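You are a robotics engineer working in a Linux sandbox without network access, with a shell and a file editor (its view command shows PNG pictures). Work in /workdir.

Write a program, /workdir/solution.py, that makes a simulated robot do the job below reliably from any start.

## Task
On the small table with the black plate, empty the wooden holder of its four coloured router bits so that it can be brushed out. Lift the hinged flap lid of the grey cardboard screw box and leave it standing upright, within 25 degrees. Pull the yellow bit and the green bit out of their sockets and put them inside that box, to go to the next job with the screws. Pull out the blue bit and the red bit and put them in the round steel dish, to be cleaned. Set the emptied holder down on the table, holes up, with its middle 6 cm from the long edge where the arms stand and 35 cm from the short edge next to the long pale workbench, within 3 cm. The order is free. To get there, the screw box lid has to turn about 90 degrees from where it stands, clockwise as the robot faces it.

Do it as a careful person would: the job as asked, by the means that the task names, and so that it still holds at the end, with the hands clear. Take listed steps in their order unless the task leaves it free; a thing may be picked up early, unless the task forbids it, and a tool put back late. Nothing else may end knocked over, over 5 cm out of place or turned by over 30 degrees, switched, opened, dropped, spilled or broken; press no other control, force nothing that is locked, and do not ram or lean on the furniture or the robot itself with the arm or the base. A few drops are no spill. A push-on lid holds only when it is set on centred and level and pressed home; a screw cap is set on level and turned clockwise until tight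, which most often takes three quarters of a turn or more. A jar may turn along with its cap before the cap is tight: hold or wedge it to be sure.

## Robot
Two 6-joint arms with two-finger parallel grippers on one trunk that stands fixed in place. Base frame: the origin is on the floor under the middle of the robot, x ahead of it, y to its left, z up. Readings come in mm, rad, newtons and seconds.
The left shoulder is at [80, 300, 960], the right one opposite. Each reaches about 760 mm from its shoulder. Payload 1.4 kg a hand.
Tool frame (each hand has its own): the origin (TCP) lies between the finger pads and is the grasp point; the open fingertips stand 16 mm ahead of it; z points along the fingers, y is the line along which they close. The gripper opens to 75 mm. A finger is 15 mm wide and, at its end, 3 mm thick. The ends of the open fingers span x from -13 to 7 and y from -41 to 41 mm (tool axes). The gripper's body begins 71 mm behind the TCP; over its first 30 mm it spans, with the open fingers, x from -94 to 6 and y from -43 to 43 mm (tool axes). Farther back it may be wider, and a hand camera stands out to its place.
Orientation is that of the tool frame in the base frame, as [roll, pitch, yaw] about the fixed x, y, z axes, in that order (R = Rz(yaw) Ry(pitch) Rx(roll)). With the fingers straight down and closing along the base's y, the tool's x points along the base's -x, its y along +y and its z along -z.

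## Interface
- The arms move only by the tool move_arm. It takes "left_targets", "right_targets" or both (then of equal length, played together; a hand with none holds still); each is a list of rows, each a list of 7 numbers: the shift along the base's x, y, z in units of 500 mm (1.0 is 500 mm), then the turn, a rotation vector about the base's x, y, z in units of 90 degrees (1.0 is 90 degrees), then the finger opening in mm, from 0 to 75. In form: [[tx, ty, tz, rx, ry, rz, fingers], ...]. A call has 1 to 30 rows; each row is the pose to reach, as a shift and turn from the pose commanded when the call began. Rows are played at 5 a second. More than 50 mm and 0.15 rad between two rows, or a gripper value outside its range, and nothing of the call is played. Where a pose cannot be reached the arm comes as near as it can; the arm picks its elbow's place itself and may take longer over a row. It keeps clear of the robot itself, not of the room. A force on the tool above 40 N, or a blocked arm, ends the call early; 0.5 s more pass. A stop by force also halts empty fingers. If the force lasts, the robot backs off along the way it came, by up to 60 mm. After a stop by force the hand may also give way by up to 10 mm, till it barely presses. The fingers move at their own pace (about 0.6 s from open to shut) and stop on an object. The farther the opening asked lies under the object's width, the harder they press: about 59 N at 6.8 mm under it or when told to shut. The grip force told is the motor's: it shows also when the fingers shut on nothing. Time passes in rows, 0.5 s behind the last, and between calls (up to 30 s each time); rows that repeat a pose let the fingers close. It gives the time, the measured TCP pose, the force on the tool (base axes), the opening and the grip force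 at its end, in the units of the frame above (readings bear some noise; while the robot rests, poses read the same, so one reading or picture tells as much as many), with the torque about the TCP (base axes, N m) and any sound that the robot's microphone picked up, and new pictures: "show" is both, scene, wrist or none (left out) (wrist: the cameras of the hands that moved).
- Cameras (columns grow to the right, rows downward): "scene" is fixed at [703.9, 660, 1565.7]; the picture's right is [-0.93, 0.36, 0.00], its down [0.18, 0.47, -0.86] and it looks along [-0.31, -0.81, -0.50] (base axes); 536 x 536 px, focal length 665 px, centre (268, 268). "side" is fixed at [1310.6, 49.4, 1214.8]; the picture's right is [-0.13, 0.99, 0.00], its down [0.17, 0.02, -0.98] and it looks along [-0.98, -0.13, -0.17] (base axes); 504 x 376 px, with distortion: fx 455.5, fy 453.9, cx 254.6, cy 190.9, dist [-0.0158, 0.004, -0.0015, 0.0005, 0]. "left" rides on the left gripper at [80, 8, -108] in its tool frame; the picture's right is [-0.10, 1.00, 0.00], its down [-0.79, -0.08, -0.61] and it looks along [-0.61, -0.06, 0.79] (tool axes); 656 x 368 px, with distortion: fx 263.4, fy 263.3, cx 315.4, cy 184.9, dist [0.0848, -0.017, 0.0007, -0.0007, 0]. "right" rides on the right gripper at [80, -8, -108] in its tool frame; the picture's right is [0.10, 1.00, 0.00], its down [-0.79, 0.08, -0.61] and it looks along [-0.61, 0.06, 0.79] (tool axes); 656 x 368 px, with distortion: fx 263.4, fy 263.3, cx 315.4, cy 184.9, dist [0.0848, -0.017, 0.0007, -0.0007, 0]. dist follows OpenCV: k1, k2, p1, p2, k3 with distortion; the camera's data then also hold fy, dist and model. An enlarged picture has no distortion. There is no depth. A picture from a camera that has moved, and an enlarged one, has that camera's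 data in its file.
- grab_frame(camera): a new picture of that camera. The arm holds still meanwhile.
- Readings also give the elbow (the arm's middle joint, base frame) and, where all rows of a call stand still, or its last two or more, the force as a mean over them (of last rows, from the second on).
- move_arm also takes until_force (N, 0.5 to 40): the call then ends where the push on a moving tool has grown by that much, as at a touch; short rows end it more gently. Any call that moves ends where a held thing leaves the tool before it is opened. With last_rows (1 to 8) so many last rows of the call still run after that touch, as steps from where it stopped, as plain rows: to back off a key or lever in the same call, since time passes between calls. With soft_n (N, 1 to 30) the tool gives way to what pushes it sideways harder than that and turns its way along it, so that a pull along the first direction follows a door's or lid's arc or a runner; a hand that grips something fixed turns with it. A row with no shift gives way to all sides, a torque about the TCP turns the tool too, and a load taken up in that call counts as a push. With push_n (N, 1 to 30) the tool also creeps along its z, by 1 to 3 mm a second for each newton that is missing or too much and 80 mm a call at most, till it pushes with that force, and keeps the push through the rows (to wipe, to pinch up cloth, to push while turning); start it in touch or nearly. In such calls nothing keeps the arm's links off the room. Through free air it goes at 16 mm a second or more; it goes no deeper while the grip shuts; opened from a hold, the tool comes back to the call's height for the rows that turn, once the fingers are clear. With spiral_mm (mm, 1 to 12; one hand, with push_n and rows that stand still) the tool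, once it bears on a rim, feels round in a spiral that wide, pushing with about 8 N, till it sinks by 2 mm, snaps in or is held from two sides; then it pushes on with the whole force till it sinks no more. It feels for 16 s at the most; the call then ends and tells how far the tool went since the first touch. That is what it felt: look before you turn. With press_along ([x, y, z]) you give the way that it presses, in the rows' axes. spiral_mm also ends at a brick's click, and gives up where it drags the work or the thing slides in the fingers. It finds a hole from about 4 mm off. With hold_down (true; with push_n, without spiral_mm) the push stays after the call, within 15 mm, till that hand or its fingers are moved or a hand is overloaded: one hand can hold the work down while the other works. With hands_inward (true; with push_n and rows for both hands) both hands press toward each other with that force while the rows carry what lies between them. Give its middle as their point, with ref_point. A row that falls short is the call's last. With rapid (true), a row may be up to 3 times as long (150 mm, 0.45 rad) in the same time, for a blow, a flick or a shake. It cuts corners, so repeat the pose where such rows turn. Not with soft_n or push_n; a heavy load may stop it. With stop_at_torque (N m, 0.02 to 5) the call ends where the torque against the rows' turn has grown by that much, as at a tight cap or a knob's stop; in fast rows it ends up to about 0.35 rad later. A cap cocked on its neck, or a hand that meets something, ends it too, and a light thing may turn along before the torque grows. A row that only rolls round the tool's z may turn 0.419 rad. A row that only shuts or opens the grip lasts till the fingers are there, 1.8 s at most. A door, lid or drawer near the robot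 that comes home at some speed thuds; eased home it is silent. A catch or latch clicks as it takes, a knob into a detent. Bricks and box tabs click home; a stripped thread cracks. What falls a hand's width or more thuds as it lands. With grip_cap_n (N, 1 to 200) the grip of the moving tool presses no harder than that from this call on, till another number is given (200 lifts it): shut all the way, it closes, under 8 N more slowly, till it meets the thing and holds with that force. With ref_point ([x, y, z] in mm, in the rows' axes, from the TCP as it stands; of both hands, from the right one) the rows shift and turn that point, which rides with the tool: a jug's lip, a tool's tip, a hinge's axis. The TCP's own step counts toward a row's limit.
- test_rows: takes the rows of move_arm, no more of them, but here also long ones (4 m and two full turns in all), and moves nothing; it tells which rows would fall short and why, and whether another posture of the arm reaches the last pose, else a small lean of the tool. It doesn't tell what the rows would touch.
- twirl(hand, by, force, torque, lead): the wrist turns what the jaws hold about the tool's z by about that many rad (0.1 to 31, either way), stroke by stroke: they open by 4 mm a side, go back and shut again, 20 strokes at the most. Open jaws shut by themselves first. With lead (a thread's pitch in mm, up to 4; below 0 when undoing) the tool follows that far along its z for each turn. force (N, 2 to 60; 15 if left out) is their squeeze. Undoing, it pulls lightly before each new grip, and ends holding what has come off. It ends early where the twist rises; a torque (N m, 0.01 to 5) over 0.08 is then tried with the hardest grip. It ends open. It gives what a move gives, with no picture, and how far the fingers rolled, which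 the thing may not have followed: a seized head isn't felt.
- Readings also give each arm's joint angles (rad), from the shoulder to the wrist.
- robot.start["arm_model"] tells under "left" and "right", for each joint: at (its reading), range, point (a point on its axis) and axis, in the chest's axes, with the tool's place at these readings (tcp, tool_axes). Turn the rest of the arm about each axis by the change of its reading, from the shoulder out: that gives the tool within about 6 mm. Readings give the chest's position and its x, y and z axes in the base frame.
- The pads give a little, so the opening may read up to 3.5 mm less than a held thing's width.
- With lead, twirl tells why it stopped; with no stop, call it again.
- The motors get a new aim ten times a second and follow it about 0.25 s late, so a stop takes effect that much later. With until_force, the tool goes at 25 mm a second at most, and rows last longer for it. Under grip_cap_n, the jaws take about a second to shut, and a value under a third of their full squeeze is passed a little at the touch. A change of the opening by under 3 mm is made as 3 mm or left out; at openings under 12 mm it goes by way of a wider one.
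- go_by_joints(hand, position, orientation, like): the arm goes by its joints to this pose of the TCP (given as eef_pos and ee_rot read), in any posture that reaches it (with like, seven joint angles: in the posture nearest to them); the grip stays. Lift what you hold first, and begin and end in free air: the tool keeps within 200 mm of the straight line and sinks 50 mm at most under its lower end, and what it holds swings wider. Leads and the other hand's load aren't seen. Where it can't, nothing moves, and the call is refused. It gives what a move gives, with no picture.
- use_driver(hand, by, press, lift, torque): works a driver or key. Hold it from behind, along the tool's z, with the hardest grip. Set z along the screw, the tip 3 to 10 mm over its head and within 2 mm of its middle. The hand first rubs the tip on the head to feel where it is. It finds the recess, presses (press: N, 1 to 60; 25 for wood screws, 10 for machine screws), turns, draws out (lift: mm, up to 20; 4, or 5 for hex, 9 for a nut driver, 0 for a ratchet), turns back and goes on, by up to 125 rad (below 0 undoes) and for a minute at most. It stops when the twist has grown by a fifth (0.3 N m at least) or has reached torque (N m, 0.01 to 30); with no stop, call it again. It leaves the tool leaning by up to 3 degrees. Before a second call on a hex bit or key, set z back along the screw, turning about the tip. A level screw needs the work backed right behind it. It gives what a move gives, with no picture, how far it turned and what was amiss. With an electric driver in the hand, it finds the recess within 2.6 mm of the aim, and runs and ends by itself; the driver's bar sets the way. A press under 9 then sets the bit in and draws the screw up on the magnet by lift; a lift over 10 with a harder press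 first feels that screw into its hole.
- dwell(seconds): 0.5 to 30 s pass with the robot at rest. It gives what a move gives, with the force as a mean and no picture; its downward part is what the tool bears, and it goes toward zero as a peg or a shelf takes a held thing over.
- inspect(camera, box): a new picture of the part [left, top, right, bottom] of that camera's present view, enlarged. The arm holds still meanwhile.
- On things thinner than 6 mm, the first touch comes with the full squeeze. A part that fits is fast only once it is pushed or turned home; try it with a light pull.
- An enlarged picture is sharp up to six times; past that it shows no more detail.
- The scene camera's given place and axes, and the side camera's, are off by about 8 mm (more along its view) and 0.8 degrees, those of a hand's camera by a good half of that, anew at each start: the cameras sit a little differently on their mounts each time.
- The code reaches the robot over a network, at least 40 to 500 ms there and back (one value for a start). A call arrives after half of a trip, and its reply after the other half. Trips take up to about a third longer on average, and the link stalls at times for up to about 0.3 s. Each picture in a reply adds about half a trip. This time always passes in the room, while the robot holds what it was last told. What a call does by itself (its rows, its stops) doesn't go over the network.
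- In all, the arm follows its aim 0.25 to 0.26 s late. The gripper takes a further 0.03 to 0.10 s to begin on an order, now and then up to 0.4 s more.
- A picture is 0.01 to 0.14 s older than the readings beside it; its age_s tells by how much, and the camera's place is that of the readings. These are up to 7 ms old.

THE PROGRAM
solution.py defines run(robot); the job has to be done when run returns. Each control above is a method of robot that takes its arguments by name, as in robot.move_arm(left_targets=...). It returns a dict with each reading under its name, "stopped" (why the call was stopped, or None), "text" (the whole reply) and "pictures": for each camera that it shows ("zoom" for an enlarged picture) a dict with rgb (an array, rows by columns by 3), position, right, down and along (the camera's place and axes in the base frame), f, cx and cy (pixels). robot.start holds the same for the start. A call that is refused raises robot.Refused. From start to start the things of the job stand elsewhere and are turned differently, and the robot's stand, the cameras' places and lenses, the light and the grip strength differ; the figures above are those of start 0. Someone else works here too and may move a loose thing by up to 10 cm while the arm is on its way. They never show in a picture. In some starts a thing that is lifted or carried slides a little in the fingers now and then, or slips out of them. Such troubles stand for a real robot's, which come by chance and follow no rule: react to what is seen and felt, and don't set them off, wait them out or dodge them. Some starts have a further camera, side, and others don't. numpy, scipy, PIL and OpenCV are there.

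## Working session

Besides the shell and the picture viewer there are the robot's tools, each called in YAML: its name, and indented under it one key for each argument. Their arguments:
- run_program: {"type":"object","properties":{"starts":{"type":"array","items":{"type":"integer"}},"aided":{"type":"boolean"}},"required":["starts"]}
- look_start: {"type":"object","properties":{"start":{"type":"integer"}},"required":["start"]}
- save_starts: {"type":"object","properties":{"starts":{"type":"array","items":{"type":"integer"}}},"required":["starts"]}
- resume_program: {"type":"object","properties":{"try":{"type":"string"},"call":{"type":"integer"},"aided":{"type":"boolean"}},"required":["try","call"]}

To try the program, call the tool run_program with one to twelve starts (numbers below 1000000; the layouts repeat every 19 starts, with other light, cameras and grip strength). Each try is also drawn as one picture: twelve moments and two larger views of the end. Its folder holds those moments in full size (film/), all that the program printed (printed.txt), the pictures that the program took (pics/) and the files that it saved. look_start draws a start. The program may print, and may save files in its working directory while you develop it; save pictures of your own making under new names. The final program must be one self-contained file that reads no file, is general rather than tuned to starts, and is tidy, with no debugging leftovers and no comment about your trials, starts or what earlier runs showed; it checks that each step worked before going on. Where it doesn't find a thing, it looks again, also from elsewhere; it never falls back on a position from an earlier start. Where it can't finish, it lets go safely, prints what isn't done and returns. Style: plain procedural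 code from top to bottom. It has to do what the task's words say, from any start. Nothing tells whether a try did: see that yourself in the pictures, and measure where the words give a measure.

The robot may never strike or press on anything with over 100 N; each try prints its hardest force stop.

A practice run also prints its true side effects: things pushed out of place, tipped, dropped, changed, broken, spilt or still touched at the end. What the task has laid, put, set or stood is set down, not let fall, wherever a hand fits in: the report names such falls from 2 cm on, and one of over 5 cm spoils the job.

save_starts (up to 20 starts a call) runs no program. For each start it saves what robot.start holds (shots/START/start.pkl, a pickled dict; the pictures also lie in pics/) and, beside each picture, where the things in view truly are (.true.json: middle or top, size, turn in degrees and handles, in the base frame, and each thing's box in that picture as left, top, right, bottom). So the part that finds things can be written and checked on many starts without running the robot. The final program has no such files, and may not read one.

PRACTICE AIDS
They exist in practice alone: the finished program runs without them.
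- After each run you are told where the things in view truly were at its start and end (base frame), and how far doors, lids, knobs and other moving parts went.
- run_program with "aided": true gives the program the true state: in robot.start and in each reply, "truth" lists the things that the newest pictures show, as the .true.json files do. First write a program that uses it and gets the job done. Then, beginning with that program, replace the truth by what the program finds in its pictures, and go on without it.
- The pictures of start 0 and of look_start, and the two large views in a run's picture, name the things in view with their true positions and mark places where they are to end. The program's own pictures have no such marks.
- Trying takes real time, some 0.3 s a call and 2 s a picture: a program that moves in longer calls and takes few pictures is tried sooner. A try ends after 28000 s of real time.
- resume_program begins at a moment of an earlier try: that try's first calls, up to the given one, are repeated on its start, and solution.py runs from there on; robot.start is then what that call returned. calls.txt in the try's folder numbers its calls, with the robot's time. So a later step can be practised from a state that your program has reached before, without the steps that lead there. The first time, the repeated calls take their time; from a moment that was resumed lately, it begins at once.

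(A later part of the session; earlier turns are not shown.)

```bash
cd /workdir && cat src/f_look.py
```

```text
# ---------------------------------------------------------------- keeping track of the things

# How far a fit may change each number of a thing's place, and the match that counts as found.
SPREADS = {"box": (4, 4, 0.05, 0.05), "holder": (4, 4, 0.05), "dish": (4, 4, 0.001),
           **dict.fromkeys(BITS, (4, 4, 0.12, 1, 0.05))}
FOUND = 0.5
# So many edge points in view tell for sure whether a thing is there.
PLENTY = 35


def called(name):
    return f"the {name} bit" if name in BITS else f"the {name}"


def scene_view(robot, world, place=None):
    """A new picture from the scene camera; with a place, an enlarged one of what is around it."""
    known = world["scene"]
    if place is None:
        picture = robot.grab_frame(camera="scene")["pictures"]["scene"]
    else:
        size, point = np.array(known["seen"].shape[::-1]), np.array([place[0], place[1], 50])
        half = size * min(135 * known["f"] / np.linalg.norm(known["pose"][:3, 3] - point) / size[1], 0.5)
        middle = np.clip(project(known, point), half, size - half)
        box = [int(value) for value in (*(middle - half), *(middle + half))]
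        picture = robot.inspect(camera="scene", box=box)["pictures"]["zoom"]
    view = make_view(picture, np.linalg.inv(world["table"]) @ camera_pose(picture))
    view["white"] = known["white"]
    balance(view, world)
    return view


def colour_spots(view, world, colour):
    """The spots where a lying bit's head would show as this colour does, likeliest first."""
    xs, ys = np.arange(0, TABLE[0], 4), np.arange(0, TABLE[1], 4)
    spots = grid(xs, ys, [9])
    spots[:, 2] += ground(world, spots)
    shade = colour_maps(cv2.GaussianBlur(view["image"], (0, 0), 0.8), view["white"])[colour]
    strength = sample(shade, project(view, spots).reshape(len(xs), len(ys), 2)).ravel()
    strength[strength > 0] *= visible(view, spots[strength > 0], obstacles(without(world, [colour])))
    strength = cv2.GaussianBlur(strength.reshape(len(xs), len(ys)), (0, 0), 1.2)
    peaks = ((strength == cv2.dilate(strength, np.ones((9, 9)))) & (strength > 0.15)).ravel()
    return spots[peaks][np.argsort(-strength.ravel()[peaks])][:4]


def in_goal(world, colour, points):
    """Whether one of these points lies down in the dish or the box that a bit belongs in."""
    return (over(world, BITS[colour]["goal"], points) & (points[:, 2] < BOX_HEIGHT)).any()


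def shows_in_goal(view, world, colour):
    return in_goal(world, colour, colour_spots(view, world, colour))


def shows_in_socket(view, world, colour):
    """Whether a bit's colour fills the outline that its head would have in its socket."""
    head = SHAPES[colour]["solids"][1][0]
    socket = pose_of(world, "holder") @ frame([0, BITS[colour]["socket"], SOCKET_FLOOR])
    points = apply(socket, 0.6 * head + 0.4 * head.mean(0))
    points = points[visible(view, points, obstacles(world, [colour]))]
    if len(points) < len(head) * 0.7:
        return False
    return colour_maps(sample(view["image"], project(view, points)[None]), view["white"])[colour].mean() > 0.25


def stances(world, name, spot):
    """What the numbers after a thing's heading may be: a bit's height and tilt, the lid's angle."""
    if name in BITS:
        floor = ground(without(world, [name]), [spot])[0]
        return [(floor + height, tilt) for height, tilt in resting_poses(name)]
    if name == "box":
        lid = world["places"][name][3] if name in world["places"] else 0
        return [(angle,) for angle in np.linspace(lid, 0, round(abs(lid) / 0.8) + 1)]
    return [()]


def guesses(world, name, spots, step, stances):
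    """Places of a thing on these spots, in these stances, turned every way that it can be."""
    last = world["places"][name][2] if name in world["places"] else 0
    span = {"dish": step, "holder": np.pi}.get(name, 2 * np.pi)
    turns = last + (np.arange(0, span, step) + span / 2) % span - span / 2
    return [np.array([*spot[:2], turn, *stance]) for spot in spots for turn in turns for stance in stances]


def credit(view, world, name, place):
    """How likely a thing is to have got to a place, from 0 to 1.

    It has to be on the table and mostly in the picture, and not far from how it last stood.
    """
    edges = np.concatenate([apply(pose, SHAPES[part]["edges"][:, :3]) for part, pose in parts(world, name, place)])
    belief = min(in_picture(view, edges).mean() + 0.4, 1) * np.all(np.abs(place[:2] - TABLE / 2) < TABLE / 2)
    if name in world["places"] and name not in BITS:
        change = place - world["places"][name]
        shift = np.hypot(*change[:2])
        belief = 1 if shift < 10 else belief * (0.96 - max(shift - 110, 0) / 1000)
        belief *= 1 - 0.06 * np.abs(change[2:]).sum()
    return belief


def fit(view, world, name, place):
    """Fits a thing to the picture, beginning at a place: how well it matches, and where it is."""
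    trial = {**world, "places": {**world["places"], name: place}}
    fitted, matches = refine(dict(view), trial, (0.01, 1e-5), {name: SPREADS[name]}, (8, 5, 3, 2))
    match, place = matches.get(name, [0])[0], fitted[name]
    stayed = name in world["places"] and np.hypot(*(place - world["places"][name])[:2]) < 10
    if name == "box" and ("lid" in matches or stayed):
        match = min(match, matches.get("lid", [0])[0] + 0.05)
    if name in BITS:
        match = 0.7 * match + 0.3 * colour_overlap(view, name, parts(world, name, place)[0][1])
    return match * credit(view, world, name, place), place


def adopt(world, name, fits):
    """Takes the best of these fits as a thing's place, if it is good enough."""
    match, place = max(fits, key=lambda each: each[0], default=(0, None))
    if match > FOUND:
        world["places"][name] = place
    return match > FOUND


def fit_lid(view, world):
    """Finds the angle of the lid, whatever it is, on a box that stands where it stood."""
    places = [np.append(world["places"]["box"][:3], angle) for angle in np.arange(0, 2.65, 0.04)]
    return adopt(world, "box", [fit(view, world, "box", each) for each in search(view, world, "box", places, 4, 2)])


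def find_in(view, world, name, enlarge=None):
    """Looks for a thing all over the table, then closer at the likeliest spots."""
    if name in BITS:
        candidates = colour_spots(view, world, name)
    else:
        pitch = 150 if enlarge else 75
        spots = grid(np.arange(pitch / 2, TABLE[0], pitch), np.arange(pitch / 2, TABLE[1], pitch), [30])
        known = [world["places"][name]] if name in world["places"] else []
        for place in known:
            spots = spots[np.hypot(*(spots[:, :2] - place[:2]).T) < 110 + pitch]
        spots = spots if enlarge else spots[in_picture(view, spots)]
        places = guesses(world, name, spots, 0.175, stances(world, name, None))
        candidates = search(view, world, name, places, pitch / 2, 4) + known
    fits = []
    for spot in candidates:
        close = enlarge(spot) if enlarge else view
        for stance in stances(world, name, spot):
            places = search(close, world, name, guesses(world, name, [spot], 0.08, [stance]), 28, 2)
            fits += [fit(close, world, name, place) for place in places]
        if max(match for match, _ in fits) > FOUND + 0.1:
            break
    return adopt(world, name, fits)


def find_in_scene(robot, world, name):
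    return find_in(scene_view(robot, world), world, name, lambda place: scene_view(robot, world, place))


def register(view, world, expected, doubt):
    """Fits a hand camera's pose to the things: their mean match, that pose, and each one's match."""
    view["pose"] = expected
    balance(view, world)
    aim(view, world, 4 * doubt, 0.014 * doubt, (8, 4, 4, 4, 2, 2, 1) if doubt > 1 else (4, 4, 2, 2, 1))
    balance(view, world)
    matches = refine(view, world, (6, 0.02), {name: SPREADS[name] for name in world["places"]})[1]
    matches.pop("lid", None)
    match, count = np.array([(0, 3), *matches.values()]).T
    return np.average(match, weights=count), view["pose"], matches


def hand_view(robot, arm, world):
    """A new picture from a hand's camera, without the hand and what it is now seen to hold."""
    picture = robot.grab_frame(camera=arm["hand"])["pictures"][arm["hand"]]
    if arm["mount match"] < 0.75:
        mount, match = find_mount(picture, arm)
        if match > arm["mount match"]:
            arm["mount"], arm["mount match"] = mount, match
    view = make_view(picture, tool_pose(arm) @ arm["mount"])
    mask_out(view, moved(tool_pose(arm), hand_solids(arm["gap"])))
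    if arm["load"]:
        name, grip = arm["load"]
        if not by_ends(name, grip):
            balance(view, world)
            arm["load"] = name, find_grip({**view, "pose": arm["mount"]}, name, grip)
        mask_out(view, moved(tool_pose(arm) @ arm["load"][1], SHAPES[name]["solids"]))
    return view


def look(robot, arm, world):
    """Takes a picture with a hand's camera, and learns from it where the hand and the things are.

    Things that are missing from their places are noted as unsure. Returns the view, or None if
    it made no sense, and the names of the things that it shows.
    """
    view = hand_view(robot, arm, world)
    standing, expected = without(world, arm["load"][:1]), view["pose"]
    doubt = 1 if arm["sightings"] else 3
    fits = [register(view, standing, expected, doubt)]
    if any(match < FOUND for match, _ in fits[0][2].values()):
        fits += [register(view, without(standing, [name]), expected, doubt)
                 for name in standing["places"] if name in fits[0][2]]
    mean, view["pose"], _ = max(fits, key=lambda each: each[0])
    if mean < FOUND - 0.03:
        world["unsure"] |= {name for name, (_, count) in fits[0][2].items() if count >= PLENTY} - {"table"}
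        return None, set()
    balance(view, standing)
    places, matches = refine(view, standing, (0.5, 0.002), {name: SPREADS[name] for name in standing["places"]})
    recalibrate(arm, view["pose"] @ np.linalg.inv(arm["mount"]))
    for name in places.keys() & matches.keys():
        match, count = matches[name]
        if match > FOUND:
            world["places"][name] = places[name]
            if count >= PLENTY or name in BITS:
                world["unsure"].discard(name)
        elif count >= PLENTY and match < FOUND - 0.06:
            world["unsure"].add(name)
    return view, {name for name, (match, _) in matches.items() if match > FOUND}


def look_at(robot, arm, world, point):
    """Looks at a point from well above."""
    viewpoint = plan_overview(arm, world, np.array(point, float))
    if viewpoint is None:
        return None, set()
    travel(robot, arm, world, viewpoint)
    return look(robot, arm, world)


def views_from_above(robot, arm, world, near):
    """Views of the whole table from a hand's camera, beginning near a place."""
    spots = grid((130, 320), (110, 290, 470))
    for spot in [near, *sorted(spots, key=lambda spot: np.hypot(*(spot - near)))]:
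        view, _ = look_at(robot, arm, world, [*spot, 20])
        if view is not None:
            yield view


def find(robot, arm, world, name):
    """Finds a thing anew, from the scene camera or else from above."""
    near = world["places"].get(name, TABLE / 2)[:2]
    if not (find_in_scene(robot, world, name)
            or any(find_in(view, world, name) for view in views_from_above(robot, arm, world, near))):
        world["unsure"].discard(name)
        raise Trouble(f"{called(name)} was not found")


def confirm(robot, arm, world, name):
    """Looks at a thing from above, and finds it anew, till it is seen where it is taken to be."""
    before = dict(world["places"])
    world["unsure"].add(name)
    for tries in range(4):
        if name in world["places"]:
            view, _ = look_at(robot, arm, world, [*world["places"][name][:2], 30])
            if name not in world["unsure"]:
                return
            world["places"][name] = before.get(name, world["places"][name])
            if view is not None and tries != 1 and (
                    name == "box" and fit_lid(view, world) or find_in(view, world, name)):
                continue
        find(robot, arm, world, name)
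    world["unsure"].discard(name)


def find_bit(robot, arm, world, colour, near):
    """Finds a bit in its socket, in its goal or lying about, and says whether it did."""
    world["places"].pop(colour, None)
    world["unsure"].discard(colour)
    if colour in world["socketed"]:
        world["socketed"].remove(colour)
    for view in views_from_above(robot, arm, world, near):
        if shows_in_socket(view, world, colour):
            world["socketed"].append(colour)
            return True
        if shows_in_goal(view, world, colour):
            world["done"].add(colour)
            return True
        if find_in(view, world, colour):
            break
    else:
        if not find_in_scene(robot, world, colour):
            return False
    if in_goal(world, colour, apply(pose_of(world, colour), [BIT_MIDDLE])):
        del world["places"][colour]
        world["done"].add(colour)
    return True


def survey(robot):
    """Finds the table in the scene camera's picture, and what can be seen of the things on it."""
    world = {"places": {}, "socketed": list(BITS), "unsure": {"box", "dish", "holder"}, "done": set()}
    picture = robot.start["pictures"]["scene"]
    for _ in range(3):
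        view = world["scene"] = make_view(picture, camera_pose(picture))
        view["pose"] = np.linalg.inv(search_table(view)) @ view["pose"]
        balance(view, world)
        aim(view, world, 12, 0.015, (4, 2, 2, 1, 1))
        if refine(view, world, (15, 0.02), {})[1].get("table", [0])[0] > FOUND - 0.05:
            break
        picture = robot.grab_frame(camera="scene")["pictures"]["scene"]
    else:
        raise Trouble("the table was not found")
    world["table"] = camera_pose(picture) @ np.linalg.inv(view["pose"])
    for name in ("dish", "holder", "box"):
        find_in_scene(robot, world, name)
    return world
```

```bash
cd /workdir && cat src/g_job.py; cat dev.py fake.py
```

```text
# ---------------------------------------------------------------- the job

STEPS = {"red": "the red bit into the dish", "blue": "the blue bit into the dish",
         "lid": "the lid upright", "green": "the green bit into the box",
         "yellow": "the yellow bit into the box", "holder": "the holder to its place"}
LID_TOLERANCE = np.radians(14)
HOLDER_TOLERANCE = 18


def wake_arms(robot, world):
    """Draws both arms back from the table's edge, to where they wait while the other works."""
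    arms = []
    for hand in SIDE:
        arm = {"hand": hand, "first base": world["table"], "base": world["table"], "offsets": np.zeros(6),
               "sag": np.zeros(6), "sightings": [], "load": (), "opening": 75}
        note(arm, robot.start)
        arm["command"] = arm["target"] = arm["joints"]
        arm["mount"], arm["mount match"] = find_mount(robot.start["pictures"][hand], arm)
        follow(robot, arm, [shifted(tool_pose(arm), [-50, 0, 70])], 25)
        arm["home"] = arm["target"]
        arms.append(arm)
    for arm, other in zip(arms, arms[::-1]):
        arm["neighbour"] = moved(tool_pose(other), [block((-140, 110), (-65, 65), (-260, 20))])
    return arms


def park(robot, arm, world):
    if np.abs(arm["target"] - arm["home"]).max() > 0.01:
        travel(robot, arm, world, arm["home"])


def bring_in(robot, arms, arm, world):
    """Gives an arm the table to itself; the first time, its hand sees the table from well above."""
    for other in arms:
        if other is not arm:
            park(robot, other, world)
    for _ in range(3):
        if not arm["sightings"]:
            look_at(robot, arm, world, [170, 350 + 130 * SIDE[arm["hand"]], 0])
    if not arm["sightings"]:
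        raise Trouble(f"the {arm['hand']} hand's camera does not make out the table")


def make_sure(robot, arms, world):
    """Confirms the places of the things that have been missed or newly found."""
    arm = loaded(arms) or arms[0]
    for name in sorted(world["unsure"] - {*arm["load"][:1]}):
        if name in world["unsure"]:
            bring_in(robot, arms, arm, world)
            confirm(robot, arm, world, name)


def outline(arm, world):
    """The corners of all things on the table, and of what a hand holds."""
    solids = obstacles(world, arm["load"][:1])
    if arm["load"]:
        solids += moved(arm["load"][1], SHAPES[arm["load"][0]]["solids"])
    return np.concatenate([corners for corners, _ in solids])


def approach(robot, arms, world, make_plan):
    """Plans a move and goes to its start; looks on the way, and plans anew if things have changed."""
    doubts = []
    for _ in range(7):
        make_sure(robot, arms, world)
        plan = make_plan()
        if plan is None:
            raise Trouble("there is no way to reach it")
        arm, name = plan["arm"], plan["thing"]
        thing = "holder" if name in world["socketed"] else name
        way, before = np.linalg.inv(pose_of(world, name)) @ plan["way"], outline(arm, world)
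        bring_in(robot, arms, arm, world)
        viewpoint = plan_close_view(arm, world, plan["way"][plan["key"]])
        for arrived in (False, True):
            if arrived:
                go_to_start(robot, plan, world)
            elif viewpoint is not None:
                travel(robot, arm, world, viewpoint)
            if thing not in look(robot, arm, world)[1] and not arrived and thing != "table":
                world["unsure"].add(thing)
            doubts += world["unsure"]
            world["unsure"] = {each for each in world["unsure"] if doubts.count(each) <= 2}
            plan["way"] = pose_of(world, name) @ way
            drift = np.linalg.norm(outline(arm, world) - before, axis=1).max()
            if world["unsure"] or drift > 7 or reach(arm, plan["way"])[1].min() < 0.01:
                break
        else:
            return plan
    raise Trouble("what is seen does not settle")


def go_to_start(robot, plan, world):
    arm = plan["arm"]
    if not arm["load"]:
        set_fingers(robot, arm, plan["opening"])
    travel(robot, arm, world, reach(arm, plan["way"][0])[0])
    settle(robot, arm, 4)


def take_up(robot, arms, world, name, plan_use):
    """Grips a bit or the holder in a way that suits what plan_use plans, and lifts it."""
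    plan = approach(robot, arms, world, lambda: plan_taking(arms, world, name, plan_use))
    arm, way = plan["arm"], plan["way"]
    follow(robot, arm, way[:3])
    settle(robot, arm, 1.5)
    set_fingers(robot, arm, 0)
    grip = squared(name, np.linalg.inv(tool_pose(arm)) @ pose_of(world, name))
    width = width_of(name, grip)
    if not (width - 5 if width > 30 else 8) < arm["gap"] < width + 4:
        set_fingers(robot, arm, plan["opening"])
        follow(robot, arm, way[1::-1])
        raise Trouble(f"the grip missed {called(name)}")
    arm["load"] = name, grip
    if name in world["socketed"]:
        world["socketed"].remove(name)
    elif name in BITS:
        del world["places"][name]
    follow(robot, arm, way[3:])
    look(robot, arm, world)


def let_go(robot, plan, world):
    """Lowers what a hand holds along a plan's way, opens the fingers and draws them away."""
    arm, way = plan["arm"], plan["way"]
    name, grip = arm["load"]
    follow(robot, arm, way)
    if tool_pose(arm)[2, 3] > way[-1, 2, 3] + 3:
        follow(robot, arm, [lifted(way[-1], way[-1, 2, 3] - tool_pose(arm)[2, 3])])
    arm["load"] = ()
    if name == "holder":
        pose = tool_pose(arm) @ grip
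        world["places"][name] = np.array([*pose[:2, 3], np.arctan2(pose[1, 0], pose[0, 0])])
    set_fingers(robot, arm, plan["opening"])
    follow(robot, arm, way[-2::-1])


def holder_in_place(world):
    return np.hypot(*(world["places"]["holder"][:2] - HOLDER_GOAL)) < HOLDER_TOLERANCE


def lid_upright(world):
    return abs(world["places"]["box"][3] - UPRIGHT) < LID_TOLERANCE


def loaded(arms):
    return next((arm for arm in arms if arm["load"]), None)


def at_hand(world, colour):
    return colour in world["socketed"] or colour in world["places"]


def carry(robot, arms, world, name):
    """Takes a bit to the dish or the box, or the holder to its place, and sees that it is there."""
    def make_plan():
        if name in BITS and BITS[name]["goal"] == "box" and not lid_upright(world):
            world["done"].discard("lid")
            raise Trouble("the lid no longer stands upright")
        return plan_put(arm, world, *arm["load"])

    if not loaded(arms):
        take_up(robot, arms, world, name, plan_put)
    arm = loaded(arms)
    let_go(robot, approach(robot, arms, world, make_plan), world)
    view, seen = look(robot, arm, world)
    if name == "holder":
        if name not in seen:
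            confirm(robot, arm, world, name)
        if not holder_in_place(world):
            raise Trouble("the holder stands beside its place")
    elif view is None or not shows_in_goal(view, world, name):
        if find_bit(robot, arm, world, name, world["places"][BITS[name]["goal"]][:2]):
            return
        print(f"{called(name)} was let go in the {BITS[name]['goal']} and is nowhere else to be seen")
    world["done"].add(name)


def check_lid(robot, arm, world):
    for _ in range(3):
        view, seen = look_at(robot, arm, world, apply(pose_of(world, "box"), [-35, 0, 85]))
        if view is not None and (fit_lid(view, world) or {"box", "lid"} <= seen):
            return
    find(robot, arm, world, "box")


def stand_lid(robot, arms, world):
    """Hooks under the lid's edge and swings it up, or back if it is too far open.

    Where the box faces away so that no finger fits under the edge, the shank of a bit that is to
    go into the box reaches round instead.
    """
    def make_plan():
        if loaded(arms):
            return plan_shank_push(loaded(arms), world, *loaded(arms)["load"])
        return plan_finger_push(arms[0], world) or plan_finger_push(arms[1], world)

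    if not loaded(arms) and (make_plan() or {"merit": -np.inf})["merit"] < -18:
        for colour in ("green", "yellow"):
            if at_hand(world, colour) and plan_taking(arms, world, colour, plan_shank_push):
                take_up(robot, arms, world, colour, plan_shank_push)
                break
    plan = approach(robot, arms, world, make_plan)
    arm, way = plan["arm"], plan["way"]
    follow(robot, arm, way[:2], 7)
    settle(robot, arm, 2)
    world["places"]["box"] = np.append(world["places"]["box"][:3], UPRIGHT)
    follow(robot, arm, way[2:], 8)
    check_lid(robot, arm, world)
    if not lid_upright(world):
        raise Trouble(f"the lid stands at {np.degrees(world['places']['box'][3]):.0f} degrees")
    world["done"].add("lid")


def recover(robot, arms, world, step):
    """After a step has gone wrong: draws clear, and finds out where things are now."""
    arm = max(arms, key=lambda arm: np.abs(arm["target"] - arm["home"]).max())
    near, unsure = np.clip(tool_pose(arm)[:2, 3], 60, TABLE - 60), {step, *arm["load"][:1]}
    note(arm, robot.dwell(seconds=2))
    if arm["gap"] < 6:
        arm["load"] = ()
    elif not arm["load"] and arm["opening"] == 0:
        set_fingers(robot, arm, min(arm["gap"] + 12, 75))
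    _, seen = look_at(robot, arm, world, [*near, 20])
    for name in unsure - {*arm["load"][:1]}:
        if name == "lid":
            check_lid(robot, arm, world)
        elif name in BITS and not find_bit(robot, arm, world, name, near):
            print(f"{called(name)} is nowhere to be seen")
        elif name == "holder" and name not in seen:
            confirm(robot, arm, world, name)


def set_aside(robot, arms, world):
    """Puts down what a hand still holds: a bit in the dish if it can, else on the table."""
    arm = loaded(arms)
    if arm:
        make_sure(robot, arms, world)
        name, grip = arm["load"]
        if name == "holder":
            plan = plan_standing(arm, world, grip, grid(range(50, 251, 50), range(100, 551, 50)))
        else:
            plan = plan_laying(arm, world, name, grip, "dish") or plan_laying(arm, world, name, grip, "table")
        if plan is None:
            raise Trouble(f"there is no room to put {called(name)} down")
        go_to_start(robot, plan, world)
        let_go(robot, plan, world)
        recover(robot, arms, world, name)


def can_begin(arms, world, step):
    if step in world["done"]:
        return False
    if step not in BITS:
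        return step == "lid" or not world["socketed"]
    held = any(arm["load"][:1] == (step,) for arm in arms)
    return (held or at_hand(world, step)) and (BITS[step]["goal"] == "dish" or "lid" in world["done"])


def work(robot, arms, world):
    """Does the first step that can begin, again and again; each gets a few tries."""
    tries = dict.fromkeys(STEPS, 4)
    while step := next((step for step in STEPS if tries[step] and can_begin(arms, world, step)), None):
        tries[step] -= 1
        try:
            if loaded(arms) and loaded(arms)["load"][0] not in (("green", "yellow") if step == "lid" else [step]):
                set_aside(robot, arms, world)
            if step == "lid":
                stand_lid(robot, arms, world)
            else:
                carry(robot, arms, world, step)
        except (Trouble, robot.Refused) as trouble:
            print(f"{STEPS[step]}: {trouble}")
            recover(robot, arms, world, step)


def review(robot, arms, world):
    """Sees from above whether the lid still stands and the holder is still in its place."""
    arm = arms[0]
    set_aside(robot, arms, world)
    bring_in(robot, arms, arm, world)
    check_lid(robot, arm, world)
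    confirm(robot, arm, world, "holder")
    world["done"] -= {"lid", "holder"}
    if lid_upright(world):
        world["done"].add("lid")
    if holder_in_place(world) and not world["socketed"]:
        world["done"].add("holder")


def run(robot):
    world, arms = {"done": set()}, []
    try:
        world = survey(robot)
        arms = wake_arms(robot, world)
        make_sure(robot, arms, world)
        for _ in range(3):
            work(robot, arms, world)
            review(robot, arms, world)
            if len(world["done"]) == len(STEPS):
                break
    except (Trouble, robot.Refused) as trouble:
        print(f"giving up: {trouble}")
    try:
        set_aside(robot, arms, world)
        for arm in arms:
            park(robot, arm, world)
    except (Trouble, robot.Refused) as trouble:
        print(f"the arms could not be drawn back: {trouble}")
    undone = [text for step, text in STEPS.items() if step not in world["done"]]
    print("not done: " + "; ".join(undone) if undone else "all done")


# ---- development hooks
import pickle, time, traceback, builtins
np.set_printoptions(precision=1, suppress=True, linewidth=220)
_log = open('log.txt', 'w'); _rec = []; _state = {'truth': {}, 't': 0, 'n': 0}
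def L(*a): builtins.print('%6.1f' % _state['t'], '#%d' % _state['n'], *a, file=_log, flush=True)
def print(*a): L('PRINT', *a); builtins.print(*a)
_NAMES = {'flush trim router bit': 'green', 'cove router bit': 'yellow', 'dovetail router bit': 'blue', 'straight router bit': 'red', 'router bit holder': 'holder', 'screw box': 'box', 'screw box lid': 'lid', 'steel parts dish': 'dish'}
def _truth(o):
    for t in o.get('truth') or []:
        if t['name'] == 'router table front edge': _state['O'] = np.array(t['top']) - [40, 350, 0]
        if t['name'] in _NAMES:
            n = _NAMES[t['name']]; old = _state['truth'].get(n); _state['truth'][n] = t
            key = lambda t: (t.get('centre'), t.get('yaw'), t.get('tilt'), t.get('now'))
            if old and key(old) != key(t): L('   truth', n, np.array(t['centre']) - _state.get('O', 0), 'yaw', t.get('yaw'), 'tilt', t.get('tilt'), 'now', t.get('now'))
class _Robot:
    def __init__(s, r): s.r = r; s.start = r.start; s.Refused = r.Refused; _truth(r.start)
    def __getattr__(s, name):
        def call(**kw):
            o = getattr(s.r, name)(**kw); _state['n'] += 1; _state['t'] = o.get('t', _state['t']); _state['o'] = o
            extra = [l for l in o['text'].split('\n') if l.strip() and not l.startswith(('left_', 'right_', 'chest', 't:', 'right joints', 'left joints'))]
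            if name == 'move_arm' and (extra or o['stopped']): L('   !!', o['stopped'], extra)
            _truth(o)
            if kw.get('camera') in SIDE: _state['pic'] = o['pictures']
            return o
        return call
def _q(arm, pose):
    q = reach(arm, pose)[0]; return 'p%.0f s%.0f r%.0f' % (180 - np.degrees(q[1:4].sum()), np.degrees(q[4]) - 90, np.degrees(q[5]))
def _wrap(name, after):
    f = globals()[name]
    def g(*a, **k):
        pre = _state['pre'] = (tool_pose(a[1]), pickle.dumps((a[1], {k: v for k, v in a[2].items() if k != 'scene'}))) if name == 'look' else None
        t0 = time.process_time(); r = f(*a, **k); after(r, a, pre, time.process_time() - t0); return r
    globals()[name] = g
def _errs(world):
    T = _state['truth']; O = _state.get('O'); out = []
    for n, p in world['places'].items():
        out.append('%s %s' % (n, np.r_[p[:2], np.degrees(p[2:4])] if n not in T or O is None else np.r_[p[:2] - (np.array(T[n]['centre']) - O)[:2], np.degrees(p[2:4])]))
    return ' '.join(out)
def _look(r, a, pre, dt):
    view, seen = r; arm = a[1]; now = tool_pose(arm)
    if view is not None: now = view['pose'] @ np.linalg.inv(arm['mount'])
    L('look', arm['hand'], 'at', now[:3, 3], 'surprise', (now - pre[0])[:3, 3], np.degrees(turn_between(pre[0], now)), 'FAILED' if view is None else ''.join(sorted(n[0] for n in seen)), '?' + ','.join(a[2]['unsure']) if a[2]['unsure'] else '', ' || '.join(_state.pop('regs')), _errs(a[2]))
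    _rec.append({'n': _state['n'], 'picture': _state['pic'], 'before': pre[1], 'pose': now @ arm['mount'], 'tool': now, 'joints': arm['joints'], 'places': {k: v.copy() for k, v in a[2]['places'].items()}, 'truth': dict(_state['truth']), 'O': _state.get('O'), 'ok': view is not None})
_wrap('register', lambda r, a, p, dt: _state.setdefault('regs', []).append('%.2f: ' % r[0] + ' '.join('%s%.2f/%d' % (n[0], *q) for n, q in r[2].items())))
def _drive(tag):
    def h(r, a, pre, dt):
        arm = a[1]; o = _state['o']
        L(' ', tag, arm['hand'], tool_pose(arm)[:3, 3], 'err', (tool_pose(arm) - pose_at(arm, arm['target']))[:3, 3], 'gap', arm['gap'], 'F', o.get(arm['hand'] + '_contact_force'))
    return h
_wrap('look', _look)
for _n in ('follow', 'settle', 'set_fingers', 'travel'): _wrap(_n, _drive(_n))
def _plan(p): return p and '%s %s %.1f %s' % (p['arm']['hand'], p['thing'], p['merit'], _q(p['arm'], p['way'][p['key']]))
_wrap('plan_taking', lambda r, a, p, dt: L('plan_taking', _plan(r), '%.0fs' % dt))
_wrap('find_in', lambda r, a, p, dt: L('find_in', a[2], 'f%.0f' % a[0]['f'], r, _errs(a[1]), '%.0fs' % dt))
_wrap('fit_lid', lambda r, a, p, dt: L('fit_lid', r, '%.1f' % np.degrees(a[1]['places']['box'][3]), 'true', _state['truth'].get('lid', {}).get('now')))
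_wrap('find_mount', lambda r, a, p, dt: L('mount', r[0][:3, 3], '%.2f' % r[1]))
_wrap('approach', lambda r, a, p, dt: L('approach', _plan(r)))
_wrap('shows_in_goal', lambda r, a, p, dt: L('in_goal', a[2], r))
_wrap('shows_in_socket', lambda r, a, p, dt: L('in_socket', a[2], r))
_wrap('find_grip', lambda r, a, p, dt: np.abs(r - a[2]).max() > 2.5 and L('find_grip', a[1], (r - a[2])[:3, 3], np.degrees(turn_between(a[2], r))))
_plays = []
_wrap('play', lambda r, a, p, dt: _plays.append((a[1]['hand'], np.array(a[2]), a[1]['target'], a[1]['joints'], a[1]['load'][:1], _state['o'][a[1]['hand'] + '_eef_pos'], _state['o'][a[1]['hand'] + '_ee_rot'])))
_run = run
def run(robot):
    try: _run(_Robot(robot))
    except Exception: L(traceback.format_exc()); raise
    finally: pickle.dump(_rec, open('rec.pkl', 'wb')); pickle.dump(_plays, open('plays.pkl', 'wb'))


# ---- injected troubles (development only)
_F = {'rng': None, 'drop': {}, 'moves': set(), 'count': 0}
_run2 = run
def run(robot):
    rng = _F['rng'] = np.random.default_rng(int(robot.start['pictures']['scene']['rgb'].sum()))
    _F['drop'] = {n: int(rng.integers(4, 26)) for n in rng.choice([*BITS, 'holder'], N_DROPS, replace=False)}
    _F['moves'] = set(rng.choice(11, N_MOVES, replace=False))
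    L('PRINT fakes', _F['drop'], sorted(map(int, _F['moves'])))
    _run2(robot)
class _Dropper:
    def __init__(s, robot, arm): s.robot, s.arm = robot, arm
    def move_arm(s, **kw):
        (key, rows), = kw.items(); name = s.arm['load'][0]; k = _F['drop'][name]
        if k >= len(rows): _F['drop'][name] -= len(rows); return s.robot.move_arm(**kw)
        del _F['drop'][name]; L('PRINT FAKE DROP', name)
        here = rows[k][:6]; gap = min(s.arm['gap'] + 12, 75)
        first = rows[:k + 1] + [here + [gap]] * 3
        s.robot.move_arm(**{key: first[-30:]})
        base = Rotation.from_rotvec(np.array(here[3:]) * np.pi / 2)
        rest = [[*(np.array(r[:3]) - here[:3]), *((Rotation.from_rotvec(np.array(r[3:6]) * np.pi / 2) * base.inv()).as_rotvec() / (np.pi / 2)), 0] for r in rows[k:]]
        return s.robot.move_arm(**{key: [[float(x) for x in r] for r in rest + [rest[-1]] * 5]})
_play = play
def play(robot, arm, commands):
    _play(_Dropper(robot, arm) if arm['load'] and arm['load'][0] in _F['drop'] else robot, arm, commands)
_approach = approach
def approach(robot, arms, world, make_plan):
    k = _F['count']; _F['count'] += 1; rng = _F['rng']; todo = [k in _F['moves']]
    def plan():
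        if todo[0]:
            todo[0] = False; p = make_plan(); name = p and ('holder' if p['thing'] in world['socketed'] else p['thing'])
            if name in world['places']:
                old = world['places'][name]; others = obstacles(without(world, [name])) + CLUTTER
                for _ in range(200):
                    new = old.copy(); new[:2] += rng.uniform(25, 100) * level(np.array(rng.uniform(0, 6.3)))[:2]; new[2] += rng.uniform(-0.3, 0.3)
                    world['places'][name] = new
                    pts = np.concatenate([c for c, _ in obstacles(without(world, {*world['places']} - {name}))])
                    if pts[:, :2].min() > 0 and distances(pts, np.zeros(len(pts)), others, 50).min() > 15 and distances(np.concatenate([c for c, _ in others]), np.zeros(1), obstacles(without(world, {*world['places']} - {name})), 50).min() > 15:
                        p = make_plan()
                        if p: L('PRINT FAKE MOVE', name, (old - new)[:2]); return p
                world['places'][name] = old
        return make_plan()
    return _approach(robot, arms, world, plan)
```

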